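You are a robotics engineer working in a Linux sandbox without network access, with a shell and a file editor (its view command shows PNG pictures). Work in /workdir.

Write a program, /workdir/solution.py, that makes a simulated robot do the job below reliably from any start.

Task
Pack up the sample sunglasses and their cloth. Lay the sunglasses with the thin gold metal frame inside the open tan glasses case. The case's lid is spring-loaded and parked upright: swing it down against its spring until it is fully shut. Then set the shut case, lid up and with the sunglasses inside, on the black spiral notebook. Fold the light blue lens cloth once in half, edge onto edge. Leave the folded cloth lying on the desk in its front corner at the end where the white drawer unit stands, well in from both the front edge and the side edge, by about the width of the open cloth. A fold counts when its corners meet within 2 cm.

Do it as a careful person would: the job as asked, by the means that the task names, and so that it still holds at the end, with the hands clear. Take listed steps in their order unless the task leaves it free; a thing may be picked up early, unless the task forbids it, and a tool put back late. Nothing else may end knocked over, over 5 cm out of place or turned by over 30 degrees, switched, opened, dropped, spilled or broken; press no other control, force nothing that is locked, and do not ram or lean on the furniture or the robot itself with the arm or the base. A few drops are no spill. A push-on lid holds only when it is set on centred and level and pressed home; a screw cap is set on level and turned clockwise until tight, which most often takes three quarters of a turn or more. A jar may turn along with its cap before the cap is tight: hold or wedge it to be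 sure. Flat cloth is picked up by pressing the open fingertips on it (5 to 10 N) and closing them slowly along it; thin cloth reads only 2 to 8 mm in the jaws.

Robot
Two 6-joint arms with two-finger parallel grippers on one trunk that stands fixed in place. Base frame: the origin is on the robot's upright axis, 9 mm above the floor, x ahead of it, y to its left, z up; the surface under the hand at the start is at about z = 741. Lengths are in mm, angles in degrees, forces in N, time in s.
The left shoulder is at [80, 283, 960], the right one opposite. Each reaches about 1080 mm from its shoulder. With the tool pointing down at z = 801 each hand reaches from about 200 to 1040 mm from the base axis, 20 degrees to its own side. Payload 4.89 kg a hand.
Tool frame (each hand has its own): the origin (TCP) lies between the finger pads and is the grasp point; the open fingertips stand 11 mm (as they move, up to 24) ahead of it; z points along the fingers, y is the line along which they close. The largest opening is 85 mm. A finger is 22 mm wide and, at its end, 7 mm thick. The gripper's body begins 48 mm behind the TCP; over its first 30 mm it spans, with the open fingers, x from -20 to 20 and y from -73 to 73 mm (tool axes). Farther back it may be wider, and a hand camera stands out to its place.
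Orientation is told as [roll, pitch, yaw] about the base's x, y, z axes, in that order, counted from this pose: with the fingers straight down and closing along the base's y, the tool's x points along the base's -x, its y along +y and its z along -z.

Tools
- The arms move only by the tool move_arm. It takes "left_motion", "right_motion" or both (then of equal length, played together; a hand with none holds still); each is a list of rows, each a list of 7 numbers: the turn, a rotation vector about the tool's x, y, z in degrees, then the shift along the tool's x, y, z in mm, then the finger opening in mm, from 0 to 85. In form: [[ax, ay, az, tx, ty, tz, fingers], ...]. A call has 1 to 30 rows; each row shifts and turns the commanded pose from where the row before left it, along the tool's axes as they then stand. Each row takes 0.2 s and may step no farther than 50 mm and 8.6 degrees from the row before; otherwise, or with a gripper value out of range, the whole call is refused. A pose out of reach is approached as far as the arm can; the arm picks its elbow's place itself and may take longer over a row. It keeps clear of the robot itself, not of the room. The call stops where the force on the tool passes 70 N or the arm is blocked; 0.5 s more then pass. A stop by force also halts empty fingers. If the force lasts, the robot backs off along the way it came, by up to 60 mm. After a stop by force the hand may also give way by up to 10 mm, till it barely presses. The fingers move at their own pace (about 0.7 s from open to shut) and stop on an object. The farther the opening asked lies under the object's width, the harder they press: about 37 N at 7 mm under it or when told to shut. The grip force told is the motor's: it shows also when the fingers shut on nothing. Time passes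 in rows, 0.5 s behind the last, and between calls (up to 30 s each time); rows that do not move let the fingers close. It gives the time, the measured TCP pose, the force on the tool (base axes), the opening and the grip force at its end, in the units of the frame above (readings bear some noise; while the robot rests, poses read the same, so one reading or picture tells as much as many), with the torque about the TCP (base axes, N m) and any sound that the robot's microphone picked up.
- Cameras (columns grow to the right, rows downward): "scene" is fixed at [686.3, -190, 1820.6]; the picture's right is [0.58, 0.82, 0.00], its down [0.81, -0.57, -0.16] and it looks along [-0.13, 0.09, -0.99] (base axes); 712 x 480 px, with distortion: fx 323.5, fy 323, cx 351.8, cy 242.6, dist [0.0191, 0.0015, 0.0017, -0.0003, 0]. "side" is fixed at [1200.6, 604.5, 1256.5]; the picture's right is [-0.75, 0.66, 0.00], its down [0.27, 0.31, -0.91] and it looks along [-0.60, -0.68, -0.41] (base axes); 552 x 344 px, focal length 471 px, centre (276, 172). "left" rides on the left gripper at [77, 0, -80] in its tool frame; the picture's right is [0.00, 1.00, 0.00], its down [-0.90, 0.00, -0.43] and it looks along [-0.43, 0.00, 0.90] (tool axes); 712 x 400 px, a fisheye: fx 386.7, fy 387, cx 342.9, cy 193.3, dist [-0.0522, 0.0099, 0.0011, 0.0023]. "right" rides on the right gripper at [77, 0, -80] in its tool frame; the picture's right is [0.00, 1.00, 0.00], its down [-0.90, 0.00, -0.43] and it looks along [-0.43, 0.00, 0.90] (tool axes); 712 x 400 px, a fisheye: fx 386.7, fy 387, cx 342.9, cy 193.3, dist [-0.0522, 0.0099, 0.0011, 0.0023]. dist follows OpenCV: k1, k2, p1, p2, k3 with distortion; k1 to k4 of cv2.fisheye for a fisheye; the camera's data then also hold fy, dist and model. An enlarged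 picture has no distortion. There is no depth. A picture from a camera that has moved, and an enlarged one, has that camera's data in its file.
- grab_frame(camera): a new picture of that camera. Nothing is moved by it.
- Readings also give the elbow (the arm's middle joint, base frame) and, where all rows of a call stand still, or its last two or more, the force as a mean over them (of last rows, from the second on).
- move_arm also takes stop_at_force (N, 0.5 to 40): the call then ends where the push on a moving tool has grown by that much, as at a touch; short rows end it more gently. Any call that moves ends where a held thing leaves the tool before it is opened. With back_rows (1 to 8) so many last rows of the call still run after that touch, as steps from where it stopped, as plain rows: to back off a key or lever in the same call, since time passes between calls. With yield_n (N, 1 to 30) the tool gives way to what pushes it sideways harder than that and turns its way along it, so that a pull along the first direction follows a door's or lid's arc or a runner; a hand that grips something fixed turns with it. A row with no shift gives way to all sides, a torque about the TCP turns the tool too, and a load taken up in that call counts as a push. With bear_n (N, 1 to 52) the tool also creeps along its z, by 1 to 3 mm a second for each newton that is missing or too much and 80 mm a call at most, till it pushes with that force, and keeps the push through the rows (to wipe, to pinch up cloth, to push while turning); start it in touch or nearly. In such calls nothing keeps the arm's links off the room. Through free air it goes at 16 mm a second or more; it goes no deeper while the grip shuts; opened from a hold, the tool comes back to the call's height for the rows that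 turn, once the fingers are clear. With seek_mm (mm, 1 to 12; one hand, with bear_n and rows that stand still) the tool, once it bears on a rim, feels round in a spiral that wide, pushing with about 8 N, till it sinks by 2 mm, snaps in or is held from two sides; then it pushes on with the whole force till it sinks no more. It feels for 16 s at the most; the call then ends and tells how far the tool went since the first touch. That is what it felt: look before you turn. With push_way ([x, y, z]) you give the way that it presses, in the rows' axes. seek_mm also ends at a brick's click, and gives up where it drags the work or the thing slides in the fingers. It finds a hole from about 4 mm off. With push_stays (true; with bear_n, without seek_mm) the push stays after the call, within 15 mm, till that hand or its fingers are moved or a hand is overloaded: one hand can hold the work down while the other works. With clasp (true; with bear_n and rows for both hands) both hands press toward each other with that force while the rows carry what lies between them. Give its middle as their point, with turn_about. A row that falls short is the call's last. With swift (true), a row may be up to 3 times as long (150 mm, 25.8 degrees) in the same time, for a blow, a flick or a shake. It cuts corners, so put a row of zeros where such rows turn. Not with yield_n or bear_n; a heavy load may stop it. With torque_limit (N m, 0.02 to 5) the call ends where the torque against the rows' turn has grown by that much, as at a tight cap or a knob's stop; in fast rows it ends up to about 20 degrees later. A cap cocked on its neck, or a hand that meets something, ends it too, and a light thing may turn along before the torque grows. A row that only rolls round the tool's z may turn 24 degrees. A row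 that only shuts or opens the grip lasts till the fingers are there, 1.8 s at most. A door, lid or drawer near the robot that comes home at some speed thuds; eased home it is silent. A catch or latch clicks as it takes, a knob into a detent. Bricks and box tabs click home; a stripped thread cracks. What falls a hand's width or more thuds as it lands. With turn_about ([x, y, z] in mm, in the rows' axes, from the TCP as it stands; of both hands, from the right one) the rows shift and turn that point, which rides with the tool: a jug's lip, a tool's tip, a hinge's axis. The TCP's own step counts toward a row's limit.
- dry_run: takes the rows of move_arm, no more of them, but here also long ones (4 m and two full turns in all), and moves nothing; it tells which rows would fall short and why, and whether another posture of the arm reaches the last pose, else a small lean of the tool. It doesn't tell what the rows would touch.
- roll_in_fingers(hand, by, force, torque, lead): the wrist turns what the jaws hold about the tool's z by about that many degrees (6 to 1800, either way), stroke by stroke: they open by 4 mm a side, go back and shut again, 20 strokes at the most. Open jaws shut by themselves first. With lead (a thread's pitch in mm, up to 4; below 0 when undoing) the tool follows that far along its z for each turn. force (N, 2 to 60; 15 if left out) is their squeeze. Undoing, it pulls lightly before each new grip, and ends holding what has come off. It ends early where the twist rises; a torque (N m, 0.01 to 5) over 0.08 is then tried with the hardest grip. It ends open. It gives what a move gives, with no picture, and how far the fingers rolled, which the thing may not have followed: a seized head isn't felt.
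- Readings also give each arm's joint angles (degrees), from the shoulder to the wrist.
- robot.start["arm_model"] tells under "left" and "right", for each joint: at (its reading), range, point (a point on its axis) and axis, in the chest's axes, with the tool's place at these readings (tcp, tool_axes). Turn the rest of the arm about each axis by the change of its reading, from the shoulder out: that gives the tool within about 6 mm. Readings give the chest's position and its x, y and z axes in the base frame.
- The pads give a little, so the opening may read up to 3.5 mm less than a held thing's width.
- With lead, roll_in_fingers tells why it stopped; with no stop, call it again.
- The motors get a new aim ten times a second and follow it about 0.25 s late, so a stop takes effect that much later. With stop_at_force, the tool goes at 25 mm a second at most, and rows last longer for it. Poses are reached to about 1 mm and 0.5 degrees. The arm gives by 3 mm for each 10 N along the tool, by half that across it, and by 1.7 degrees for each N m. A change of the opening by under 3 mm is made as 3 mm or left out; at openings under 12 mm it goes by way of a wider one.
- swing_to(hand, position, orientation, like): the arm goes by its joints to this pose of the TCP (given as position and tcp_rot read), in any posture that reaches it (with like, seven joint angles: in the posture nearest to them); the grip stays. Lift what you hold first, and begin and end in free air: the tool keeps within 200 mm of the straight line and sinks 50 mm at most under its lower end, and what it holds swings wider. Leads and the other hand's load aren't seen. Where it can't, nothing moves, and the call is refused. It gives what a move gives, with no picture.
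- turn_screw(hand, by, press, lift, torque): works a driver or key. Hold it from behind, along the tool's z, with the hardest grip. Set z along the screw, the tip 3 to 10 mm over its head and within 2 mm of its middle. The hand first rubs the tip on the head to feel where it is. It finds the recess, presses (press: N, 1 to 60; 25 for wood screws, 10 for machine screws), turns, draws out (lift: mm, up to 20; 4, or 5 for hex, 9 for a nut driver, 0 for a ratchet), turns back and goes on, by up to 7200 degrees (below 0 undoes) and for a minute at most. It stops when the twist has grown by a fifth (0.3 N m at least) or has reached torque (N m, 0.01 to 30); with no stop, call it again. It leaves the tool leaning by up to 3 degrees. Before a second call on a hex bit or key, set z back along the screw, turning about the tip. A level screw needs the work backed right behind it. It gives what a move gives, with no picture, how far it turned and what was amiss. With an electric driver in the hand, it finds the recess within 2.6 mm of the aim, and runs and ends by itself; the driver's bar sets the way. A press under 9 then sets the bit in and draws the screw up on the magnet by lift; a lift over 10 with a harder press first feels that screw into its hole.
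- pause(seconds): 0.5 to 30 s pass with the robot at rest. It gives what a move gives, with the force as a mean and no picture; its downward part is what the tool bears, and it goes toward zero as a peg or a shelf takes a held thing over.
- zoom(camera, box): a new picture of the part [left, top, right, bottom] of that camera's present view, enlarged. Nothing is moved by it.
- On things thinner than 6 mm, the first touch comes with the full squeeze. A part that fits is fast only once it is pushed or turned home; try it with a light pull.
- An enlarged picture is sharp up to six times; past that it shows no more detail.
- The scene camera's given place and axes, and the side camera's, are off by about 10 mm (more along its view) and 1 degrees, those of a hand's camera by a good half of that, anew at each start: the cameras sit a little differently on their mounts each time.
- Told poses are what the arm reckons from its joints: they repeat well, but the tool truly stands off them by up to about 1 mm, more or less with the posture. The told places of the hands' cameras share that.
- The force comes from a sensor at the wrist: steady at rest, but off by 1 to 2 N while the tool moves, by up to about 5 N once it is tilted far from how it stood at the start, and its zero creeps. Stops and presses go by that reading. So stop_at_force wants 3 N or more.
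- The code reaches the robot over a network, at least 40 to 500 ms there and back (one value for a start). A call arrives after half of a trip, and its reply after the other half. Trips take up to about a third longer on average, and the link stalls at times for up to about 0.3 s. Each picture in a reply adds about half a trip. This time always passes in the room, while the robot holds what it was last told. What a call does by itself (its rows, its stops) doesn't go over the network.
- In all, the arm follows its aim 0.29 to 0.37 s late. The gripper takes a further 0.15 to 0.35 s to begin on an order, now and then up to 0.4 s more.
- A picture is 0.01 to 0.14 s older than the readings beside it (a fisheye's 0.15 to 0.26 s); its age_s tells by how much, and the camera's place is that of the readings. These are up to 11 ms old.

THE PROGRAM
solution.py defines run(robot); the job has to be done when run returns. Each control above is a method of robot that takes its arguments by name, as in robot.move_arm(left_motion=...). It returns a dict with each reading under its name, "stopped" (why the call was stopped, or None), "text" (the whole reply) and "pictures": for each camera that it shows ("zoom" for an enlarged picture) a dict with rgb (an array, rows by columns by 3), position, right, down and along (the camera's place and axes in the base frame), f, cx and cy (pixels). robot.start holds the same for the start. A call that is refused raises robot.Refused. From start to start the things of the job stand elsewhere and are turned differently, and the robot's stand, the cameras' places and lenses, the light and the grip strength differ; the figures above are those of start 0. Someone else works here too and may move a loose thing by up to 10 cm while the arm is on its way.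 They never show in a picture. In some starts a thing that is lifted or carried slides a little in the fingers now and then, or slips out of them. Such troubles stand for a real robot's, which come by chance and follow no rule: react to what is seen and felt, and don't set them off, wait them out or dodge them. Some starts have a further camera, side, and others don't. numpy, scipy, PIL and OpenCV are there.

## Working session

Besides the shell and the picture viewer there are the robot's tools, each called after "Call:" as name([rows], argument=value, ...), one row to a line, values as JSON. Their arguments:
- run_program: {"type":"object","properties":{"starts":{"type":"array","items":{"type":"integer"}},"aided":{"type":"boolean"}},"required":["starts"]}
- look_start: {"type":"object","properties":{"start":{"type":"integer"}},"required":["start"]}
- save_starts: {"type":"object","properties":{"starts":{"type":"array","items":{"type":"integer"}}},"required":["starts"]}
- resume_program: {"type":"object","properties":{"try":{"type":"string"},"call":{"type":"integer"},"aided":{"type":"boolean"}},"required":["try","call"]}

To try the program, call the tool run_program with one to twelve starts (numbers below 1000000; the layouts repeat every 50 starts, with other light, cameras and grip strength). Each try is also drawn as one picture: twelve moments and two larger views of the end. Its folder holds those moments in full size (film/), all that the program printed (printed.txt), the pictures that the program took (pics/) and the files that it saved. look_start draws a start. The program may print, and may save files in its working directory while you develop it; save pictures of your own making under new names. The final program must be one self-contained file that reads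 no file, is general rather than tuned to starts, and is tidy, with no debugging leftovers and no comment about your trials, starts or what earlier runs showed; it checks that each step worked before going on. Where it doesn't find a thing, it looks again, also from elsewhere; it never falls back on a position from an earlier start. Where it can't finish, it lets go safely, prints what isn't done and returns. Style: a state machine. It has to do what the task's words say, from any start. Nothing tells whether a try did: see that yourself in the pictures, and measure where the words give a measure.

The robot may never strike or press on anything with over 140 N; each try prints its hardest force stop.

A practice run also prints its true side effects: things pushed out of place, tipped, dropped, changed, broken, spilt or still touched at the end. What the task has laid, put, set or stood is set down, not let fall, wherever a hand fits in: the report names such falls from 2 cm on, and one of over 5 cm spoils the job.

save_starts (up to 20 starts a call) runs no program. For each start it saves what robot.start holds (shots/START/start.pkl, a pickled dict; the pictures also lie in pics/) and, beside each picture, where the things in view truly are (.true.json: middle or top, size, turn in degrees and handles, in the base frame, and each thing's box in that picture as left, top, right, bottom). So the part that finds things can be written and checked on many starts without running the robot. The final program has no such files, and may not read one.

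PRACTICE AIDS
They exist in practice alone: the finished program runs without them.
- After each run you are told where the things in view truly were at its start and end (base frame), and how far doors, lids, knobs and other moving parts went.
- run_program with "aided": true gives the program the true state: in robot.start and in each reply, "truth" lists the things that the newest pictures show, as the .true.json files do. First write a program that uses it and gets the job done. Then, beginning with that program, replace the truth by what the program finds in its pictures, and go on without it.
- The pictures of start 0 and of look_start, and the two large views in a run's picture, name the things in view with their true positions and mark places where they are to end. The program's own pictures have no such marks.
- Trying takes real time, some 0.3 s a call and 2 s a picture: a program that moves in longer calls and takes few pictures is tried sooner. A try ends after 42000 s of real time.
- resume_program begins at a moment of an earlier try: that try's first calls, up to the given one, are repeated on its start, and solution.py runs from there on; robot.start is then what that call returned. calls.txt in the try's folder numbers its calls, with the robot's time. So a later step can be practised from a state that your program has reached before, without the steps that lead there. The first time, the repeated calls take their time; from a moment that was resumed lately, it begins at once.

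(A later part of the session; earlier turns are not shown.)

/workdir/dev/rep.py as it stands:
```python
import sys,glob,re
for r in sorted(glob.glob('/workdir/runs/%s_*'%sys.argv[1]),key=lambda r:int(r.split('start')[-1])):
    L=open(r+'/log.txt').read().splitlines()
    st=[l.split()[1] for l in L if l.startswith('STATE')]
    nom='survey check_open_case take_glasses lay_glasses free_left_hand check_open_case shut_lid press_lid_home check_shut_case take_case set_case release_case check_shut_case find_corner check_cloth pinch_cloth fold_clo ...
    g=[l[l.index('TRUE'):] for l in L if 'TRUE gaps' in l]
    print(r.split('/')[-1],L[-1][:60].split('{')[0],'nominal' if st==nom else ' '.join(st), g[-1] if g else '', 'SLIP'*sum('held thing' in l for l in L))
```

Call:
run_program(starts=[518,601,602,604,605,606,608,609,610,612,614,615])

```text
start 518: the program ran to its end; ended at 218 s after 101 calls; force stops 0; side effects: none; picture: runs/050_start518/film.png
truly, at the start (base frame, mm): gold sunglasses middle [359.0, 366.0, 772.0], turned -105.0 degrees; tan case top [498.0, 203.0, 758.0], turned -148.0 degrees; tan case lid middle [531.0, 152.0, 814.0], turned to 100.0 degrees (shut 0.0, open 100.0); tan glasses case middle [498.0, 203.0, 766.0], turned -148.0 degrees; notebook middle [457.0, 7.0, 762.0], turned 2.0 degrees; lens cloth middle [494.0, -192.0, 756.0], its own corners [[411.0, -125.0, 756.0], [427.0, -274.0, 756.0], [576.0, -259.0, 756.0], [560.0, -110.0, 756.0]], 100% lying open; desk right corner top [494.0, -197.0, 755.0], turned -88.0 degrees; caliper slide middle [688.0, -122.0, 759.0], slid to 0.0 (shut 0.0, open 150.0); eraser middle [688.0, -15.0, 762.0], turned -18.0 degrees; caliper middle [688.0, -189.0, 758.0],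 turned -88.0 degrees; ruler roller middle [854.0, 243.0, 764.0], turned to 0.1 degrees (shut 0.0, open 360.0); black felt pen middle [872.0, 485.0, 761.0], turned -47.0 degrees; rolling ruler middle [872.0, 254.0, 766.0], turned -59.0 degrees; black felt pen cap middle [738.0, 135.0, 762.0], turned -118.0 degrees; gold sunglasses inner arm middle [374.0, 376.0, 763.0], turned to -0.0 degrees (shut 0.0, open 86.0); gold sunglasses outer arm middle [369.0, 351.0, 758.0], turned to 1.2 degrees (shut 0.0, open 86.0)
truly, at the end (base frame, mm): gold sunglasses middle [460.0, 9.0, 787.0], turned -86.0 degrees; tan case top [460.0, 6.0, 771.0], turned -88.0 degrees; tan case lid middle [460.0, 6.0, 805.0], turned to -0.0 degrees (shut 0.0, open 100.0); tan glasses case middle [460.0, 6.0, 779.0], turned -88.0 degrees; notebook middle [457.0, 7.0, 762.0], turned 2.0 degrees; lens cloth middle [487.0, -194.0, 757.0], its own corners [[514.0, -118.0, 756.0], [532.0, -259.0, 756.0], [532.0, -264.0, 756.0], [514.0, -115.0, 756.0]], 52% lying open; desk right corner top [494.0, -197.0, 755.0], turned -88.0 degrees; caliper middle [688.0, -189.0, 758.0], turned -88.0 degrees
truly, parts that move: tan case lid turns from 0 (shut) to 100 (open) degrees: 100 at the start, -0 to 100 on the way, -0 at the end; caliper slide slides from 0 (shut) to 150 (open) mm: 0 at the start, 0 to 0 on the way, 0 at the end; ruler roller turns from 0 (shut) to 360 (open) degrees: 0.1 at the start, 0.1 to 0.1 on the way, 0.1 at the end; gold sunglasses inner arm turns from 0 (shut) to 86 (open) degrees: -0 at the start, -0 to 0.1 on the way, -0 at the end; gold sunglasses outer arm turns from 0 (shut) to 86 (open) degrees: 1.2 at the start, 1.2 to 1.5 on the way, 1.2 at the end

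start 601: the program ran to its end; ended at 237 s after 128 calls; force stops 0; side effects: none; picture: runs/050_start601/film.png
truly, at the start (base frame, mm): gold sunglasses middle [328.0, 470.0, 768.0], turned -69.0 degrees; tan case top [493.0, 446.0, 754.0], turned -128.0 degrees; tan case lid middle [541.0, 408.0, 810.0], turned to 100.0 degrees (shut 0.0, open 100.0); tan glasses case middle [493.0, 446.0, 763.0], turned -128.0 degrees; notebook middle [497.0, 147.0, 758.0], turned -68.0 degrees; lens cloth middle [521.0, -83.0, 752.0], its own corners [[434.0, -23.0, 752.0], [461.0, -171.0, 752.0], [609.0, -143.0, 752.0], [581.0, 4.0, 752.0]], 100% lying open; desk right corner top [522.0, -88.0, 752.0], turned -84.0 degrees; caliper slide middle [710.0, 2.0, 755.0], slid to 0.0 (shut 0.0, open 150.0); caliper middle [715.0, -66.0, 754.0], turned -84.0 degrees; eraser middle [701.0, 108.0, 758.0], turned -14.0 degrees; black felt pen cap middle [740.0, 261.0, 758.0], turned -114.0 degrees; gold sunglasses inner arm middle [333.0, 486.0, 759.0], turned to -0.0 degrees (shut 0.0, open 86.0)
truly, at the end (base frame, mm): gold sunglasses middle [493.0, 147.0, 772.0], turned -156.0 degrees; tan case top [497.0, 145.0, 767.0], turned -158.0 degrees; tan case lid middle [497.0, 145.0, 802.0], turned to -0.0 degrees (shut 0.0, open 100.0); tan glasses case middle [497.0, 145.0, 776.0], turned -158.0 degrees; notebook middle [497.0, 147.0, 758.0], turned -68.0 degrees; lens cloth middle [513.0, -85.0, 753.0], its own corners [[535.0, -7.0, 752.0], [563.0, -147.0, 752.0], [564.0, -151.0, 752.0], [534.0, -4.0, 752.0]], 53% lying open; desk right corner top [522.0, -88.0, 752.0], turned -84.0 degrees; black felt pen cap middle [740.0, 261.0, 758.0],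 turned -114.0 degrees
truly, parts that move: tan case lid turns from 0 (shut) to 100 (open) degrees: 100 at the start, -0 to 100 on the way, -0 at the end; caliper slide slides from 0 (shut) to 150 (open) mm: 0 at the start, 0 to 0 on the way, 0 at the end; gold sunglasses inner arm turns from 0 (shut) to 86 (open) degrees: -0 at the start, -0 to 3.2 on the way, -0 at the end; gold sunglasses outer arm turns from 0 (shut) to 86 (open) degrees: 1.2 at the start, 0.9 to 17.3 on the way, 1.3 at the end; ruler roller turns from 0 (shut) to 360 (open) degrees: 0.1 at the start, 0.1 to 0.1 on the way, 0.1 at the end

start 602: the program ran to its end; ended at 209 s after 101 calls; force stops 0; side effects: none; picture: runs/050_start602/film.png
truly, at the start (base frame, mm): gold sunglasses middle [448.0, 403.0, 771.0], turned -69.0 degrees; tan case top [521.0, 231.0, 757.0], turned -135.0 degrees; tan case lid middle [564.0, 188.0, 813.0], turned to 100.0 degrees (shut 0.0, open 100.0); tan glasses case middle [521.0, 231.0, 766.0], turned -135.0 degrees; notebook middle [384.0, 25.0, 761.0], turned -74.0 degrees; lens cloth middle [471.0, -199.0, 755.0], its own corners [[391.0, -129.0, 755.0], [402.0, -279.0, 755.0], [552.0, -268.0, 755.0], [541.0, -119.0, 755.0]], 100% lying open; desk right corner top [471.0, -204.0, 755.0], turned -90.0 degrees; gold sunglasses outer arm middle [465.0, 396.0, 757.0], turned to 1.2 degrees (shut 0.0, open 86.0); black felt pen cap middle [727.0, 120.0, 761.0], turned -120.0 degrees; eraser middle [671.0, -28.0, 761.0], turned -20.0 degrees; caliper slide middle [668.0, -135.0, 758.0], slid to 0.0 (shut 0.0, open 150.0); caliper middle [665.0, -202.0, 757.0], turned -90.0 degrees; ruler roller middle [846.0, 224.0, 764.0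], turned to 0.1 degrees (shut 0.0, open 360.0); rolling ruler middle [864.0, 234.0, 765.0], turned -60.0 degrees; black felt pen middle [871.0, 466.0, 760.0], turned -48.0 degrees; sports frame study sheet middle [918.0, 277.0, 755.0], its own corners [[774.0, 379.0, 756.0], [782.0, 164.0, 755.0], [1061.0, 174.0, 755.0], [1053.0, 390.0, 755.0]], 100% lying open
truly, at the end (base frame, mm): gold sunglasses middle [384.0, 22.0, 786.0], turned 19.0 degrees; tan case top [381.0, 22.0, 770.0], turned -164.0 degrees; tan case lid middle [381.0, 22.0, 805.0], turned to -0.0 degrees (shut 0.0, open 100.0); tan glasses case middle [381.0, 22.0, 779.0], turned -164.0 degrees; notebook middle [384.0, 25.0, 761.0], turned -74.0 degrees; lens cloth middle [465.0, -200.0, 757.0], its own corners [[494.0, -125.0, 755.0], [509.0, -267.0, 755.0], [509.0, -271.0, 755.0], [494.0, -121.0, 755.0]], 52% lying open; desk right corner top [471.0, -204.0, 755.0], turned -90.0 degrees; caliper middle [665.0, -202.0, 757.0], turned -90.0 degrees; caliper slide middle [668.0, -135.0, 758.0], slid to 0.0 (shut 0.0, open 150.0)
truly, parts that move: tan case lid turns from 0 (shut) to 100 (open) degrees: 100 at the start, -0 to 100 on the way, -0 at the end; gold sunglasses outer arm turns from 0 (shut) to 86 (open) degrees: 1.2 at the start, 1.2 to 1.5 on the way, 1.3 at the end; caliper slide slides from 0 (shut) to 150 (open) mm: 0 at the start, 0 to 0 on the way, 0 at the end; ruler roller turns from 0 (shut) to 360 (open) degrees: 0.1 at the start, 0.1 to 0.1 on the way, 0.1 at the end; gold sunglasses inner arm turns from 0 (shut) to 86 (open) degrees: -0 at the start, -0 to -0 on the way, -0 at the end

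start 604: the program ran to its end; ended at 210 s after 101 calls; force stops 0; side effects: none; picture: runs/050_start604/film.png
truly, at the start (base frame, mm): gold sunglasses middle [406.0, 319.0, 773.0], turned -48.0 degrees; tan case top [580.0, 247.0, 760.0], turned -145.0 degrees; tan case lid middle [615.0, 196.0, 816.0], turned to 100.0 degrees (shut 0.0, open 100.0); tan glasses case middle [580.0, 247.0, 768.0], turned -145.0 degrees; notebook middle [468.0, 22.0, 764.0], turned 168.0 degrees; lens cloth middle [474.0, -221.0, 758.0], its own corners [[403.0, -143.0, 758.0], [396.0, -293.0, 758.0], [546.0, -299.0, 758.0], [552.0, -150.0, 758.0]], 100% lying open; desk right corner top [474.0, -226.0, 757.0], turned -97.0 degrees; gold sunglasses outer arm middle [424.0, 319.0, 760.0], turned to 1.2 degrees (shut 0.0, open 86.0); gold sunglasses inner arm middle [405.0, 336.0, 765.0], turned to -0.0 degrees (shut 0.0, open 86.0); caliper slide middle [677.0, -180.0, 760.0], slid to 0.0 (shut 0.0, open 150.0); eraser middle [692.0, -75.0, 764.0], turned -27.0 degrees; caliper middle [667.0, -247.0, 760.0], turned -97.0 degrees; black felt pen middle [948.0, 393.0, 763.0], turned -55.0 degrees; sunglasses sketch middle [947.0, 496.0, 757.0], its own corners [[778.0, 547.0, 757.0], [854.0, 345.0, 757.0], [1115.0, 445.0, 757.0], [1039.0, 646.0, 758.0]], 100% lying open; black felt pen cap middle [764.0, 66.0, 764.0], turned -127.0 degrees; ruler roller middle [895.0, 156.0, 766.0], turned to 0.1 degrees (shut 0.0, open 360.0)
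truly, at the end (base frame, mm): gold sunglasses middle [470.0, 20.0, 789.0], turned 79.0 degrees; tan case top [466.0, 21.0, 773.0], turned -102.0 degrees; tan case lid middle [466.0, 21.0, 807.0], turned to -0.0 degrees (shut 0.0, open 100.0); tan glasses case middle [466.0, 21.0, 781.0], turned -102.0 degrees; notebook middle [468.0, 22.0, 764.0], turned 168.0 degrees; lens cloth middle [472.0, -221.0, 759.0], its own corners [[510.0, -151.0, 758.0], [506.0, -294.0, 758.0], [506.0, -297.0, 758.0], [510.0, -148.0, 758.0]], 53% lying open; desk right corner top [474.0, -226.0, 757.0], turned -97.0 degrees; caliper middle [667.0, -247.0, 760.0], turned -97.0 degrees; caliper slide middle [677.0, -180.0, 760.0], slid to 0.0 (shut 0.0, open 150.0)
truly, parts that move: tan case lid turns from 0 (shut) to 100 (open) degrees: 100 at the start, -0 to 100 on the way, -0 at the end; gold sunglasses outer arm turns from 0 (shut) to 86 (open) degrees: 1.2 at the start, 1.2 to 1.5 on the way, 1.3 at the end; gold sunglasses inner arm turns from 0 (shut) to 86 (open) degrees: -0 at the start, -0 to -0 on the way, -0 at the end; caliper slide slides from 0 (shut) to 150 (open) mm: 0 at the start, 0 to 0 on the way, 0 at the end; ruler roller turns from 0 (shut) to 360 (open) degrees: 0.1 at the start, 0.1 to 0.1 on the way, 0.1 at the end

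start 605: the program ran to its end; ended at 222 s after 101 calls; force stops 0; side effects: none; picture: runs/050_start605/film.png
truly, at the start (base frame, mm): gold sunglasses middle [439.0, 495.0, 774.0], turned 161.0 degrees; tan case top [448.0, 345.0, 760.0], turned -130.0 degrees; tan case lid middle [495.0, 306.0, 816.0], turned to 100.0 degrees (shut 0.0, open 100.0); tan glasses case middle [448.0, 345.0, 769.0], turned -130.0 degrees; notebook middle [489.0, 83.0, 764.0], turned 83.0 degrees; lens cloth middle [480.0, -116.0, 758.0], its own corners [[395.0, -53.0, 758.0], [416.0, -201.0, 758.0], [565.0, -180.0, 758.0], [544.0, -32.0, 758.0]], 100% lying open; desk right corner top [480.0, -121.0, 758.0], turned -86.0 degrees; caliper slide middle [672.0, -39.0, 761.0], slid to 0.0 (shut 0.0, open 150.0); gold sunglasses inner arm middle [448.0, 480.0, 765.0], turned to -0.0 degrees (shut 0.0, open 86.0); caliper middle [674.0, -107.0, 760.0], turned -86.0 degrees; eraser middle [667.0, 67.0, 764.0], turned -16.0 degrees; gold sunglasses outer arm middle [424.0, 486.0, 760.0], turned to 1.2 degrees (shut 0.0, open 86.0); black felt pen middle [832.0, 575.0, 763.0], turned -44.0 degrees; ruler roller middle [824.0, 332.0, 767.0], turned to 0.1 degrees (shut 0.0, open 360.0); rolling ruler middle [841.0, 343.0, 768.0], turned -56.0 degrees; black felt pen cap middle [712.0, 219.0, 764.0], turned -116.0 degrees
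truly, at the end (base frame, mm): gold sunglasses middle [488.0, 80.0, 789.0], turned 176.0 degrees; tan case top [487.0, 84.0, 773.0], turned 173.0 degrees; tan case lid middle [487.0, 84.0, 808.0], turned to -0.0 degrees (shut 0.0, open 100.0); tan glasses case middle [487.0, 84.0, 782.0], turned 173.0 degrees; notebook middle [489.0, 83.0, 764.0], turned 83.0 degrees; lens cloth middle [474.0, -117.0, 760.0], its own corners [[499.0, -41.0, 758.0], [520.0, -182.0, 758.0], [521.0, -186.0, 758.0], [499.0, -38.0, 758.0]], 53% lying open; desk right corner top [480.0, -121.0, 758.0], turned -86.0 degrees; black felt pen cap middle [712.0, 219.0, 764.0], turned -116.0 degrees; gold sunglasses inner arm middle [500.0, 68.0, 781.0], turned to -0.0 degrees (shut 0.0, open 86.0); gold sunglasses outer arm middle [475.0, 67.0, 776.0], turned to 1.2 degrees (shut 0.0, open 86.0)
truly, parts that move: tan case lid turns from 0 (shut) to 100 (open) degrees: 100 at the start, -0 to 100 on the way, -0 at the end; caliper slide slides from 0 (shut) to 150 (open) mm: 0 at the start, 0 to 0 on the way, 0 at the end; gold sunglasses inner arm turns from 0 (shut) to 86 (open) degrees: -0 at the start, -0 to 0.1 on the way, -0 at the end; gold sunglasses outer arm turns from 0 (shut) to 86 (open) degrees: 1.2 at the start, 1.2 to 1.8 on the way, 1.2 at the end; ruler roller turns from 0 (shut) to 360 (open) degrees: 0.1 at the start, 0.1 to 0.1 on the way, 0.1 at the end

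start 606: the program ran to its end; ended at 197 s after 101 calls; force stops 0; side effects: none; picture: runs/050_start606/film.png
truly, at the start (base frame, mm): gold sunglasses middle [396.0, 487.0, 769.0], turned -66.0 degrees; tan case top [507.0, 287.0, 755.0], turned -105.0 degrees; tan case lid middle [566.0, 272.0, 811.0], turned to 100.0 degrees (shut 0.0, open 100.0); tan glasses case middle [507.0, 287.0, 764.0], turned -105.0 degrees; notebook middle [528.0, 64.0, 759.0], turned 101.0 degrees; lens cloth middle [533.0, -161.0, 753.0], its own corners [[448.0, -97.0, 753.0], [469.0, -246.0, 753.0], [618.0, -224.0, 753.0], [596.0, -76.0, 753.0]], 100% lying open; desk right corner top [533.0, -166.0, 753.0], turned -86.0 degrees; gold sunglasses outer arm middle [414.0, 481.0, 755.0], turned to 1.2 degrees (shut 0.0, open 86.0); gold sunglasses inner arm middle [401.0, 503.0, 760.0], turned to -0.0 degrees (shut 0.0, open 86.0); caliper slide middle [724.0, -83.0, 756.0], slid to 0.0 (shut 0.0, open 150.0); eraser middle [720.0, 23.0, 759.0], turned -16.0 degrees; caliper middle [727.0, -151.0, 755.0], turned -86.0 degrees; black felt pen cap middle [765.0, 175.0, 759.0], turned -116.0 degrees
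truly, at the end (base frame, mm): gold sunglasses middle [529.0, 62.0, 784.0], turned 18.0 degrees; tan case top [526.0, 65.0, 768.0], turned -169.0 degrees; tan case lid middle [526.0, 65.0, 803.0], turned to -0.0 degrees (shut 0.0, open 100.0); tan glasses case middle [526.0, 65.0, 777.0], turned -169.0 degrees; notebook middle [528.0, 64.0, 759.0], turned 101.0 degrees; lens cloth middle [527.0, -163.0, 755.0], its own corners [[552.0, -86.0, 753.0], [575.0, -226.0, 753.0], [573.0, -233.0, 753.0], [552.0, -84.0, 753.0]], 52% lying open; desk right corner top [533.0, -166.0, 753.0], turned -86.0 degrees; gold sunglasses outer arm middle [536.0, 79.0, 771.0], turned to 1.3 degrees (shut 0.0, open 86.0); gold sunglasses inner arm middle [513.0, 69.0, 776.0], turned to -0.0 degrees (shut 0.0, open 86.0)
truly, parts that move: tan case lid turns from 0 (shut) to 100 (open) degrees: 100 at the start, -0 to 100 on the way, -0 at the end; gold sunglasses outer arm turns from 0 (shut) to 86 (open) degrees: 1.2 at the start, 1.2 to 1.5 on the way, 1.3 at the end; gold sunglasses inner arm turns from 0 (shut) to 86 (open) degrees: -0 at the start, -0 to -0 on the way, -0 at the end; caliper slide slides from 0 (shut) to 150 (open) mm: 0 at the start, 0 to 0 on the way, 0 at the end; ruler roller turns from 0 (shut) to 360 (open) degrees: 0.1 at the start, 0.1 to 0.1 on the way, 0.1 at the end

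start 608: the program ran to its end; ended at 208 s after 101 calls; force stops 0; side effects: none; picture: runs/050_start608/film.png
truly, at the start (base frame, mm): gold sunglasses middle [400.0, 497.0, 771.0], turned 150.0 degrees; tan case top [531.0, 216.0, 757.0], turned -122.0 degrees; tan case lid middle [583.0, 183.0, 813.0], turned to 100.0 degrees (shut 0.0, open 100.0); tan glasses case middle [531.0, 216.0, 766.0], turned -122.0 degrees; notebook middle [393.0, 7.0, 761.0], turned -83.0 degrees; lens cloth middle [503.0, -178.0, 755.0], its own corners [[421.0, -111.0, 755.0], [435.0, -260.0, 755.0], [584.0, -246.0, 755.0], [570.0, -96.0, 755.0]], 100% lying open; desk right corner top [503.0, -183.0, 755.0], turned -88.0 degrees; caliper slide middle [697.0, -110.0, 758.0], slid to 0.0 (shut 0.0, open 150.0); caliper middle [697.0, -177.0, 757.0], turned -88.0 degrees; eraser middle [698.0, -3.0, 761.0], turned -18.0 degrees; gold sunglasses inner arm middle [405.0, 480.0, 762.0], turned to -0.0 degrees (shut 0.0, open 86.0); gold sunglasses outer arm middle [382.0, 491.0, 757.0], turned to 1.2 degrees (shut 0.0, open 86.0); black felt pen middle [885.0, 496.0, 760.0], turned -47.0 degrees; sunglasses sketch middle [870.0, 598.0, 755.0], its own corners [[695.0, 625.0, 755.0], [799.0, 436.0, 755.0], [1044.0, 571.0, 755.0], [940.0, 760.0, 755.0]], 100% lying open; black felt pen cap middle [750.0, 146.0, 761.0], turned -119.0 degrees; ruler roller middle [867.0, 254.0, 764.0], turned to 0.1 degrees (shut 0.0, open 360.0)
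truly, at the end (base frame, mm): gold sunglasses middle [393.0, 3.0, 786.0], turned -169.0 degrees; tan case top [391.0, 6.0, 770.0], turned -173.0 degrees; tan case lid middle [391.0, 6.0, 805.0], turned to -0.0 degrees (shut 0.0, open 100.0); tan glasses case middle [391.0, 6.0, 779.0], turned -173.0 degrees; notebook middle [393.0, 7.0, 761.0], turned -83.0 degrees; lens cloth middle [498.0, -178.0, 757.0], its own corners [[525.0, -102.0, 755.0], [542.0, -245.0, 757.0], [543.0, -248.0, 755.0], [525.0, -99.0, 755.0]], 52% lying open; desk right corner top [503.0, -183.0, 755.0], turned -88.0 degrees; caliper middle [697.0, -177.0, 757.0], turned -88.0 degrees
truly, parts that move: tan case lid turns from 0 (shut) to 100 (open) degrees: 100 at the start, -0 to 100 on the way, -0 at the end; caliper slide slides from 0 (shut) to 150 (open) mm: 0 at the start, 0 to 0 on the way, 0 at the end; gold sunglasses inner arm turns from 0 (shut) to 86 (open) degrees: -0 at the start, -0 to 0.1 on the way, -0 at the end; gold sunglasses outer arm turns from 0 (shut) to 86 (open) degrees: 1.2 at the start, 1.2 to 1.6 on the way, 1.3 at the end; ruler roller turns from 0 (shut) to 360 (open) degrees: 0.1 at the start, 0.1 to 0.1 on the way, 0.1 at the end

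start 609: the program ran to its end; ended at 192 s after 110 calls; force stops 0; side effects: none; picture: runs/050_start609/film.png
truly, at the start (base frame, mm): gold sunglasses middle [305.0, 396.0, 773.0], turned -106.0 degrees; tan case top [481.0, 277.0, 759.0], turned -131.0 degrees; tan case lid middle [527.0, 237.0, 815.0], turned to 100.0 degrees (shut 0.0, open 100.0); tan glasses case middle [481.0, 277.0, 768.0], turned -131.0 degrees; notebook middle [380.0, 57.0, 763.0], turned -72.0 degrees; lens cloth middle [460.0, -155.0, 757.0], its own corners [[375.0, -91.0, 757.0], [396.0, -240.0, 757.0], [544.0, -219.0, 757.0], [524.0, -71.0, 757.0]], 100% lying open; desk right corner top [460.0, -160.0, 757.0], turned -86.0 degrees; caliper slide middle [652.0, -79.0, 760.0], slid to 0.0 (shut 0.0, open 150.0); caliper middle [654.0, -146.0, 759.0], turned -86.0 degrees; eraser middle [648.0, 28.0, 763.0], turned -16.0 degrees; gold sunglasses inner arm middle [320.0, 406.0, 764.0], turned to -0.0 degrees (shut 0.0, open 86.0); gold sunglasses outer arm middle [315.0, 381.0, 759.0], turned to 1.2 degrees (shut 0.0, open 86.0); black felt pen cap middle [694.0, 179.0, 763.0], turned -116.0 degrees; black felt pen middle [815.0, 534.0, 762.0], turned -45.0 degrees; sunglasses sketch middle [795.0, 635.0, 757.0], its own corners [[620.0, 655.0, 757.0], [731.0, 471.0, 757.0], [970.0, 615.0, 757.0], [859.0, 800.0, 757.0]], 100% lying open; ruler roller middle [806.0, 291.0, 766.0], turned to 0.1 degrees (shut 0.0, open 360.0)
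truly, at the end (base frame, mm): gold sunglasses middle [385.0, 50.0, 788.0], turned 18.0 degrees; tan case top [379.0, 56.0, 772.0], turned -162.0 degrees; tan case lid middle [379.0, 56.0, 807.0], turned to -0.0 degrees (shut 0.0, open 100.0); tan glasses case middle [379.0, 56.0, 781.0], turned -162.0 degrees; notebook middle [380.0, 57.0, 763.0], turned -72.0 degrees; lens cloth middle [453.0, -157.0, 758.0], its own corners [[478.0, -80.0, 757.0], [500.0, -222.0, 757.0], [501.0, -225.0, 757.0], [478.0, -77.0, 757.0]], 53% lying open; desk right corner top [460.0, -160.0, 757.0], turned -86.0 degrees; black felt pen cap middle [694.0, 179.0, 763.0], turned -116.0 degrees; caliper middle [654.0, -146.0, 759.0], turned -86.0 degrees
truly, parts that move: tan case lid turns from 0 (shut) to 100 (open) degrees: 100 at the start, -0 to 100 on the way, -0 at the end; caliper slide slides from 0 (shut) to 150 (open) mm: 0 at the start, 0 to 0 on the way, 0 at the end; gold sunglasses inner arm turns from 0 (shut) to 86 (open) degrees: -0 at the start, -0 to -0 on the way, -0 at the end; gold sunglasses outer arm turns from 0 (shut) to 86 (open) degrees: 1.2 at the start, 1.2 to 1.5 on the way, 1.3 at the end; ruler roller turns from 0 (shut) to 360 (open) degrees: 0.1 at the start, 0.1 to 0.1 on the way, 0.1 at the end

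start 610: the program ran to its end; ended at 194 s after 101 calls; force stops 0; side effects: none; picture: runs/050_start610/film.png
truly, at the start (base frame, mm): gold sunglasses middle [446.0, 453.0, 769.0], turned -12.0 degrees; tan case top [543.0, 285.0, 755.0], turned -167.0 degrees; tan case lid middle [558.0, 226.0, 811.0], turned to 100.0 degrees (shut 0.0, open 100.0); tan glasses case middle [543.0, 285.0, 764.0], turned -167.0 degrees; notebook middle [446.0, 79.0, 759.0], turned 81.0 degrees; lens cloth middle [506.0, -161.0, 753.0], its own corners [[430.0, -87.0, 753.0], [433.0, -237.0, 753.0], [583.0, -235.0, 753.0], [580.0, -85.0, 753.0]], 100% lying open; desk right corner top [506.0, -166.0, 753.0], turned -93.0 degrees; gold sunglasses outer arm middle [460.0, 464.0, 756.0], turned to 1.2 degrees (shut 0.0, open 86.0); gold sunglasses inner arm middle [436.0, 467.0, 760.0], turned to -0.0 degrees (shut 0.0, open 86.0); caliper middle [700.0, -176.0, 755.0], turned -93.0 degrees; caliper slide middle [706.0, -108.0, 756.0], slid to 0.0 (shut 0.0, open 150.0); eraser middle [715.0, -2.0, 759.0], turned -23.0 degrees
truly, at the end (base frame, mm): gold sunglasses middle [446.0, 72.0, 785.0], turned -4.0 degrees; tan case top [446.0, 81.0, 768.0], turned 172.0 degrees; tan case lid middle [446.0, 81.0, 803.0], turned to -0.0 degrees (shut 0.0, open 100.0); tan glasses case middle [446.0, 81.0, 777.0], turned 172.0 degrees; notebook middle [446.0, 79.0, 759.0], turned 81.0 degrees; lens cloth middle [498.0, -162.0, 755.0], its own corners [[533.0, -89.0, 754.0], [537.0, -232.0, 754.0], [537.0, -236.0, 753.0], [533.0, -86.0, 753.0]], 53% lying open; desk right corner top [506.0, -166.0, 753.0], turned -93.0 degrees; gold sunglasses inner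 arm middle [434.0, 84.0, 776.0], turned to -0.0 degrees (shut 0.0, open 86.0); gold sunglasses outer arm middle [459.0, 85.0, 771.0], turned to 1.3 degrees (shut 0.0, open 86.0); caliper middle [700.0, -176.0, 755.0], turned -93.0 degrees
truly, parts that move: tan case lid turns from 0 (shut) to 100 (open) degrees: 100 at the start, -0 to 100 on the way, -0 at the end; gold sunglasses outer arm turns from 0 (shut) to 86 (open) degrees: 1.2 at the start, 1.2 to 1.5 on the way, 1.3 at the end; gold sunglasses inner arm turns from 0 (shut) to 86 (open) degrees: -0 at the start, -0 to -0 on the way, -0 at the end; caliper slide slides from 0 (shut) to 150 (open) mm: 0 at the start, 0 to 0 on the way, 0 at the end; ruler roller turns from 0 (shut) to 360 (open) degrees: 0.1 at the start, 0.1 to 0.1 on the way, 0.1 at the end

start 612: the program ran to its end; ended at 220 s after 105 calls; force stops 0; side effects: none; picture: runs/050_start612/film.png
truly, at the start (base frame, mm): gold sunglasses middle [325.0, 430.0, 774.0], turned -89.0 degrees; tan case top [343.0, 227.0, 761.0], turned -129.0 degrees; tan case lid middle [390.0, 189.0, 816.0], turned to 100.0 degrees (shut 0.0, open 100.0); tan glasses case middle [343.0, 227.0, 769.0], turned -129.0 degrees; notebook middle [384.0, -9.0, 765.0], turned -103.0 degrees; lens cloth middle [445.0, -192.0, 758.0], its own corners [[364.0, -123.0, 758.0], [376.0, -273.0, 758.0], [525.0, -261.0, 758.0], [514.0, -112.0, 758.0]], 100% lying open; desk right corner top [445.0, -197.0, 758.0], turned -90.0 degrees; caliper slide middle [641.0, -127.0, 761.0], slid to 0.0 (shut 0.0, open 150.0); eraser middle [644.0, -21.0, 764.0], turned -20.0 degrees; caliper middle [639.0, -195.0, 761.0], turned -90.0 degrees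; ruler roller middle [817.0, 233.0, 767.0], turned to 0.1 degrees (shut 0.0, open 360.0); black felt pen cap middle [698.0, 128.0, 765.0], turned -120.0 degrees; rolling ruler middle [835.0, 243.0, 768.0], turned -60.0 degrees; black felt pen middle [840.0, 475.0, 764.0], turned -48.0 degrees; gold sunglasses outer arm middle [339.0, 419.0, 761.0], turned to 1.2 degrees (shut 0.0, open 86.0); gold sunglasses inner arm middle [336.0, 443.0, 766.0], turned to -0.0 degrees (shut 0.0, open 86.0)
truly, at the end (base frame, mm): gold sunglasses middle [383.0, -16.0, 790.0], turned -9.0 degrees; tan case top [382.0, -10.0, 774.0], turned 167.0 degrees; tan case lid middle [382.0, -10.0, 808.0], turned to -0.0 degrees (shut 0.0, open 100.0); tan glasses case middle [382.0, -10.0, 782.0], turned 167.0 degrees; notebook middle [384.0, -9.0, 765.0], turned -103.0 degrees; lens cloth middle [440.0, -194.0, 760.0], its own corners [[468.0, -118.0, 759.0], [484.0, -260.0, 759.0], [485.0, -264.0, 758.0], [467.0, -115.0, 758.0]], 53% lying open; desk right corner top [445.0, -197.0, 758.0], turned -90.0 degrees; caliper middle [639.0, -195.0, 761.0], turned -90.0 degrees; caliper slide middle [641.0, -127.0, 761.0], slid to 0.0 (shut 0.0, open 150.0)
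truly, parts that move: tan case lid turns from 0 (shut) to 100 (open) degrees: 100 at the start, -0 to 100 on the way, -0 at the end; caliper slide slides from 0 (shut) to 150 (open) mm: 0 at the start, 0 to 0 on the way, 0 at the end; ruler roller turns from 0 (shut) to 360 (open) degrees: 0.1 at the start, 0.1 to 0.1 on the way, 0.1 at the end; gold sunglasses outer arm turns from 0 (shut) to 86 (open) degrees: 1.2 at the start, 1.2 to 1.5 on the way, 1.3 at the end; gold sunglasses inner arm turns from 0 (shut) to 86 (open) degrees: -0 at the start, -0 to -0 on the way, -0 at the end

start 614: the program ran to its end; ended at 215 s after 104 calls; force stops 0; side effects: none; picture: runs/050_start614/film.png
truly, at the start (base frame, mm): gold sunglasses middle [397.0, 98.0, 763.0], turned 38.0 degrees; tan case top [483.0, 417.0, 749.0], turned -134.0 degrees; tan case lid middle [527.0, 374.0, 805.0], turned to 100.0 degrees (shut 0.0, open 100.0); tan glasses case middle [483.0, 417.0, 758.0], turned -134.0 degrees; notebook middle [563.0, 139.0, 753.0], turned -2.0 degrees; lens cloth middle [516.0, -114.0, 747.0], its own corners [[431.0, -51.0, 747.0], [452.0, -199.0, 747.0], [601.0, -178.0, 747.0], [579.0, -29.0, 747.0]], 100% lying open; desk right corner top [516.0, -119.0, 747.0], turned -86.0 degrees; caliper middle [709.0, -104.0, 749.0], turned -86.0 degrees; caliper slide middle [707.0, -36.0, 750.0], slid to 0.0 (shut 0.0, open 150.0); eraser middle [703.0, 70.0, 753.0], turned -16.0 degrees; black felt pen cap middle [747.0, 222.0, 753.0], turned -116.0 degrees; gold sunglasses inner arm middle [379.0, 99.0, 754.0], turned to -0.0 degrees (shut 0.0, open 86.0); gold sunglasses outer arm middle [398.0, 116.0, 749.0], turned to 1.2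 degrees (shut 0.0, open 86.0); ruler roller middle [859.0, 335.0, 756.0], turned to 0.1 degrees (shut 0.0, open 360.0); rolling ruler middle [876.0, 346.0, 757.0], turned -56.0 degrees; black felt pen middle [866.0, 578.0, 752.0], turned -44.0 degrees
truly, at the end (base frame, mm): gold sunglasses middle [573.0, 137.0, 779.0], turned 93.0 degrees; tan case top [566.0, 137.0, 762.0], turned -92.0 degrees; tan case lid middle [566.0, 137.0, 797.0], turned to -0.0 degrees (shut 0.0, open 100.0); tan glasses case middle [566.0, 137.0, 771.0], turned -92.0 degrees; notebook middle [563.0, 139.0, 753.0], turned -2.0 degrees; lens cloth middle [507.0, -115.0, 749.0], its own corners [[533.0, -39.0, 747.0], [553.0, -180.0, 748.0], [553.0, -184.0, 747.0], [533.0, -35.0, 747.0]], 53% lying open; desk right corner top [516.0, -119.0, 747.0], turned -86.0 degrees; black felt pen cap middle [747.0, 222.0, 753.0], turned -116.0 degrees
truly, parts that move: tan case lid turns from 0 (shut) to 100 (open) degrees: 100 at the start, -0 to 100 on the way, -0 at the end; caliper slide slides from 0 (shut) to 150 (open) mm: 0 at the start, 0 to 0 on the way, 0 at the end; gold sunglasses inner arm turns from 0 (shut) to 86 (open) degrees: -0 at the start, -0 to -0 on the way, -0 at the end; gold sunglasses outer arm turns from 0 (shut) to 86 (open) degrees: 1.2 at the start, 1.2 to 1.6 on the way, 1.3 at the end; ruler roller turns from 0 (shut) to 360 (open) degrees: 0.1 at the start, 0.1 to 0.1 on the way, 0.1 at the end

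start 615: the program ran to its end; ended at 210 s after 108 calls; force stops 0; side effects: none; picture: runs/050_start615/film.png
truly, at the start (base frame, mm): gold sunglasses middle [370.0, 271.0, 768.0], turned 38.0 degrees; tan case top [522.0, 223.0, 755.0], turned -125.0 degrees; tan case lid middle [572.0, 188.0, 811.0], turned to 100.0 degrees (shut 0.0, open 100.0); tan glasses case middle [522.0, 223.0, 763.0], turned -125.0 degrees; notebook middle [514.0, -37.0, 759.0], turned -109.0 degrees; lens cloth middle [460.0, -224.0, 753.0], its own corners [[388.0, -145.0, 753.0], [382.0, -295.0, 753.0], [531.0, -302.0, 753.0], [538.0, -152.0, 753.0]], 100% lying open; desk right corner top [459.0, -229.0, 752.0], turned -97.0 degrees; caliper middle [652.0, -250.0, 755.0], turned -97.0 degrees; caliper slide middle [663.0, -183.0, 755.0], slid to 0.0 (shut 0.0, open 150.0); eraser middle [678.0, -78.0, 759.0], turned -27.0 degrees; black felt pen middle [934.0, 390.0, 758.0], turned -55.0 degrees; gold sunglasses outer arm middle [371.0, 289.0, 755.0], turned to 1.2 degrees (shut 0.0, open 86.0); black felt pen cap middle [750.0, 63.0, 759.0], turned -127.0 degrees; gold sunglasses inner arm middle [353.0, 271.0, 760.0], turned to -0.0 degrees (shut 0.0, open 86.0); sunglasses sketch middle [932.0, 493.0, 752.0], its own corners [[763.0, 545.0, 752.0], [840.0, 343.0, 752.0], [1101.0, 442.0, 752.0], [1025.0, 644.0, 753.0]], 100% lying open; ruler roller middle [881.0, 153.0, 761.0], turned to 0.1 degrees (shut 0.0, open 360.0)
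truly, at the end (base frame, mm): gold sunglasses middle [514.0, -43.0, 784.0], turned -18.0 degrees; tan case top [513.0, -38.0, 768.0], turned 161.0 degrees; tan case lid middle [513.0, -38.0, 802.0], turned to -0.0 degrees (shut 0.0, open 100.0); tan glasses case middle [513.0, -38.0, 776.0], turned 161.0 degrees; notebook middle [514.0, -37.0, 759.0], turned -109.0 degrees; lens cloth middle [457.0, -224.0, 754.0], its own corners [[495.0, -153.0, 753.0], [490.0, -298.0, 760.0], [491.0, -300.0, 753.0], [495.0, -150.0, 753.0]], 53% lying open; desk right corner top [459.0, -229.0, 752.0], turned -97.0 degrees; caliper middle [652.0, -250.0, 755.0], turned -97.0 degrees; caliper slide middle [663.0, -183.0, 755.0], slid to 0.0 (shut 0.0, open 150.0)
truly, parts that move: tan case lid turns from 0 (shut) to 100 (open) degrees: 100 at the start, -0 to 100 on the way, -0 at the end; caliper slide slides from 0 (shut) to 150 (open) mm: 0 at the start, 0 to 0 on the way, 0 at the end; gold sunglasses outer arm turns from 0 (shut) to 86 (open) degrees: 1.2 at the start, 1.2 to 1.5 on the way, 1.3 at the end; gold sunglasses inner arm turns from 0 (shut) to 86 (open) degrees: -0 at the start, -0 to -0 on the way, -0 at the end; ruler roller turns from 0 (shut) to 360 (open) degrees: 0.1 at the start, 0.1 to 0.1 on the way, 0.1 at the end
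```

```bash
cd /workdir && python3 dev/rep.py 050; for s in 601 609; do echo == $s; grep -B6 -A3 "held thing" runs/050_start$s/log.txt | cut -c1-190; done
```

```text
050_start518 END 217.9  nominal  
050_start601 END 236.7  survey check_open_case take_glasses lay_glasses free_left_hand check_open_case take_glasses lay_glasses free_left_hand check_open_case shut_lid press_lid_home check_shut_case take_case set_case release_case check_shut_case find_corner check_cloth pinch_cloth fold_cloth release_cloth check_cloth check_corners check_shut_case  SLIPSLIP
050_start602 END 208.5  nominal  
050_start604 END 210.1  nominal  
050_start605 END 221.8  nominal  
050_start606 END 196.6  nominal  
050_start608 END 207.4  nominal  
050_start609 END 192.1  nominal  
050_start610 END 194.1  nominal  
050_start612 END 220.2  nominal  
050_start614 END 214.8  nominal  
050_start615 END 210.4  survey check_open_case take_glasses lay_glasses free_left_hand check_open_case shut_lid press_lid_home check_shut_case take_case set_case release_case check_shut_case find_corner check_cloth pinch_cloth fold_cloth release_cloth check_cloth check_corners check_cloth check_corners check_shut_case  
== 601
   cal (array([ 5.4, -1.9, -3.1, -0.1, -0.4, -0.5]), np.float64(752.3892485938528), 190) true z None
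   cal (array([-2.7,  2.9, -2.1, -0.4, -0.3, -0.2]), np.float64(752.3876393754899), 261) true z None
  55.4 l [337.9, 441.5, 779.1] [0.0, -0.3, 111.5] F [-0.6, -0.2, -0.6] open 54.4 0.1  
  58.1 l [337.9, 441.5, 779.3] [0.0, -0.3, 111.5] F [-0.8, 0.1, -0.2] open 34.4 17.5  
  60.0 l [337.7, 441.2, 815.2] [0.0, -0.2, 111.5] F [0.0, 0.0, -0.6] open 34.4 17.6  
STATE lay_glasses desk 752.4 100 Hold(yaw=np.float64(111.42519713275624), roll=0, pitch=0, lens=-1, away=-1)
  62.1 l [396.6, 431.6, 816.5] [-4.5, -0.1, 84.2] F [-0.7, 0.4, 0.5] open 31.6 0.0  stopped in row 7 (left hand): the held thing left the tool; the comman
STATE free_left_hand desk 752.4 100 
  65.7 l [396.7, 431.2, 816.5] [-4.6, 0.0, 84.3] F [-0.6, 0.3, 0.5] open 41.5 0.1  
  67.6 l [394.1, 432.1, 851.1] [-4.6, 0.0, 84.3] F [-0.6, 0.0, 0.0] open 41.5 0.1  
--
  85.1 l [421.2, 432.7, 815.4] [-0.1, -0.1, 59.6] F [-0.5, 0.1, 0.9] open 54.0 0.1 {'stop_at_force': 6} 
  86.0 l [421.2, 432.6, 815.4] [-0.1, -0.1, 59.6] F [-0.6, 0.1, 0.9] open 54.0 0.1  
  91.6 l [421.8, 432.8, 771.7] [-0.1, -0.1, 60.1] F [0.0, 0.0, 0.8] open 54.4 0.1 {'stop_at_force': 3} stopped in row 25 (left hand): the force on the tool changed by as muc
  92.5 l [420.4, 432.3, 775.2] [-0.1, 0.0, 59.6] F [-0.2, 0.1, -0.1] open 54.0 0.0  
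  95.1 l [420.5, 432.3, 775.2] [-0.1, 0.0, 59.6] F [-0.1, -0.2, -0.3] open 32.4 0.1  
  96.8 l [420.5, 432.3, 775.4] [-0.1, 0.0, 59.6] F [-0.4, 0.2, 0.4] open 28.3 0.1  
  98.9 l [420.4, 432.3, 775.7] [0.1, 0.0, 59.6] F [0.0, -0.4, -0.1] open 24.8 1.8  stopped in row 4 (left hand): the held thing left the tool; the comman
  102.5 l [420.3, 432.4, 775.7] [0.1, 0.0, 59.6] F [-0.2, -0.2, 0.0] open 25.6 18.0  
  104.4 l [420.1, 432.0, 811.8] [0.1, 0.0, 59.6] F [-0.1, -0.2, -0.3] open 25.6 15.0  
STATE lay_glasses desk 752.4 100 Hold(yaw=np.float64(59.74356460571289), roll=0, pitch=0, lens=-1, away=-1)
== 609
```

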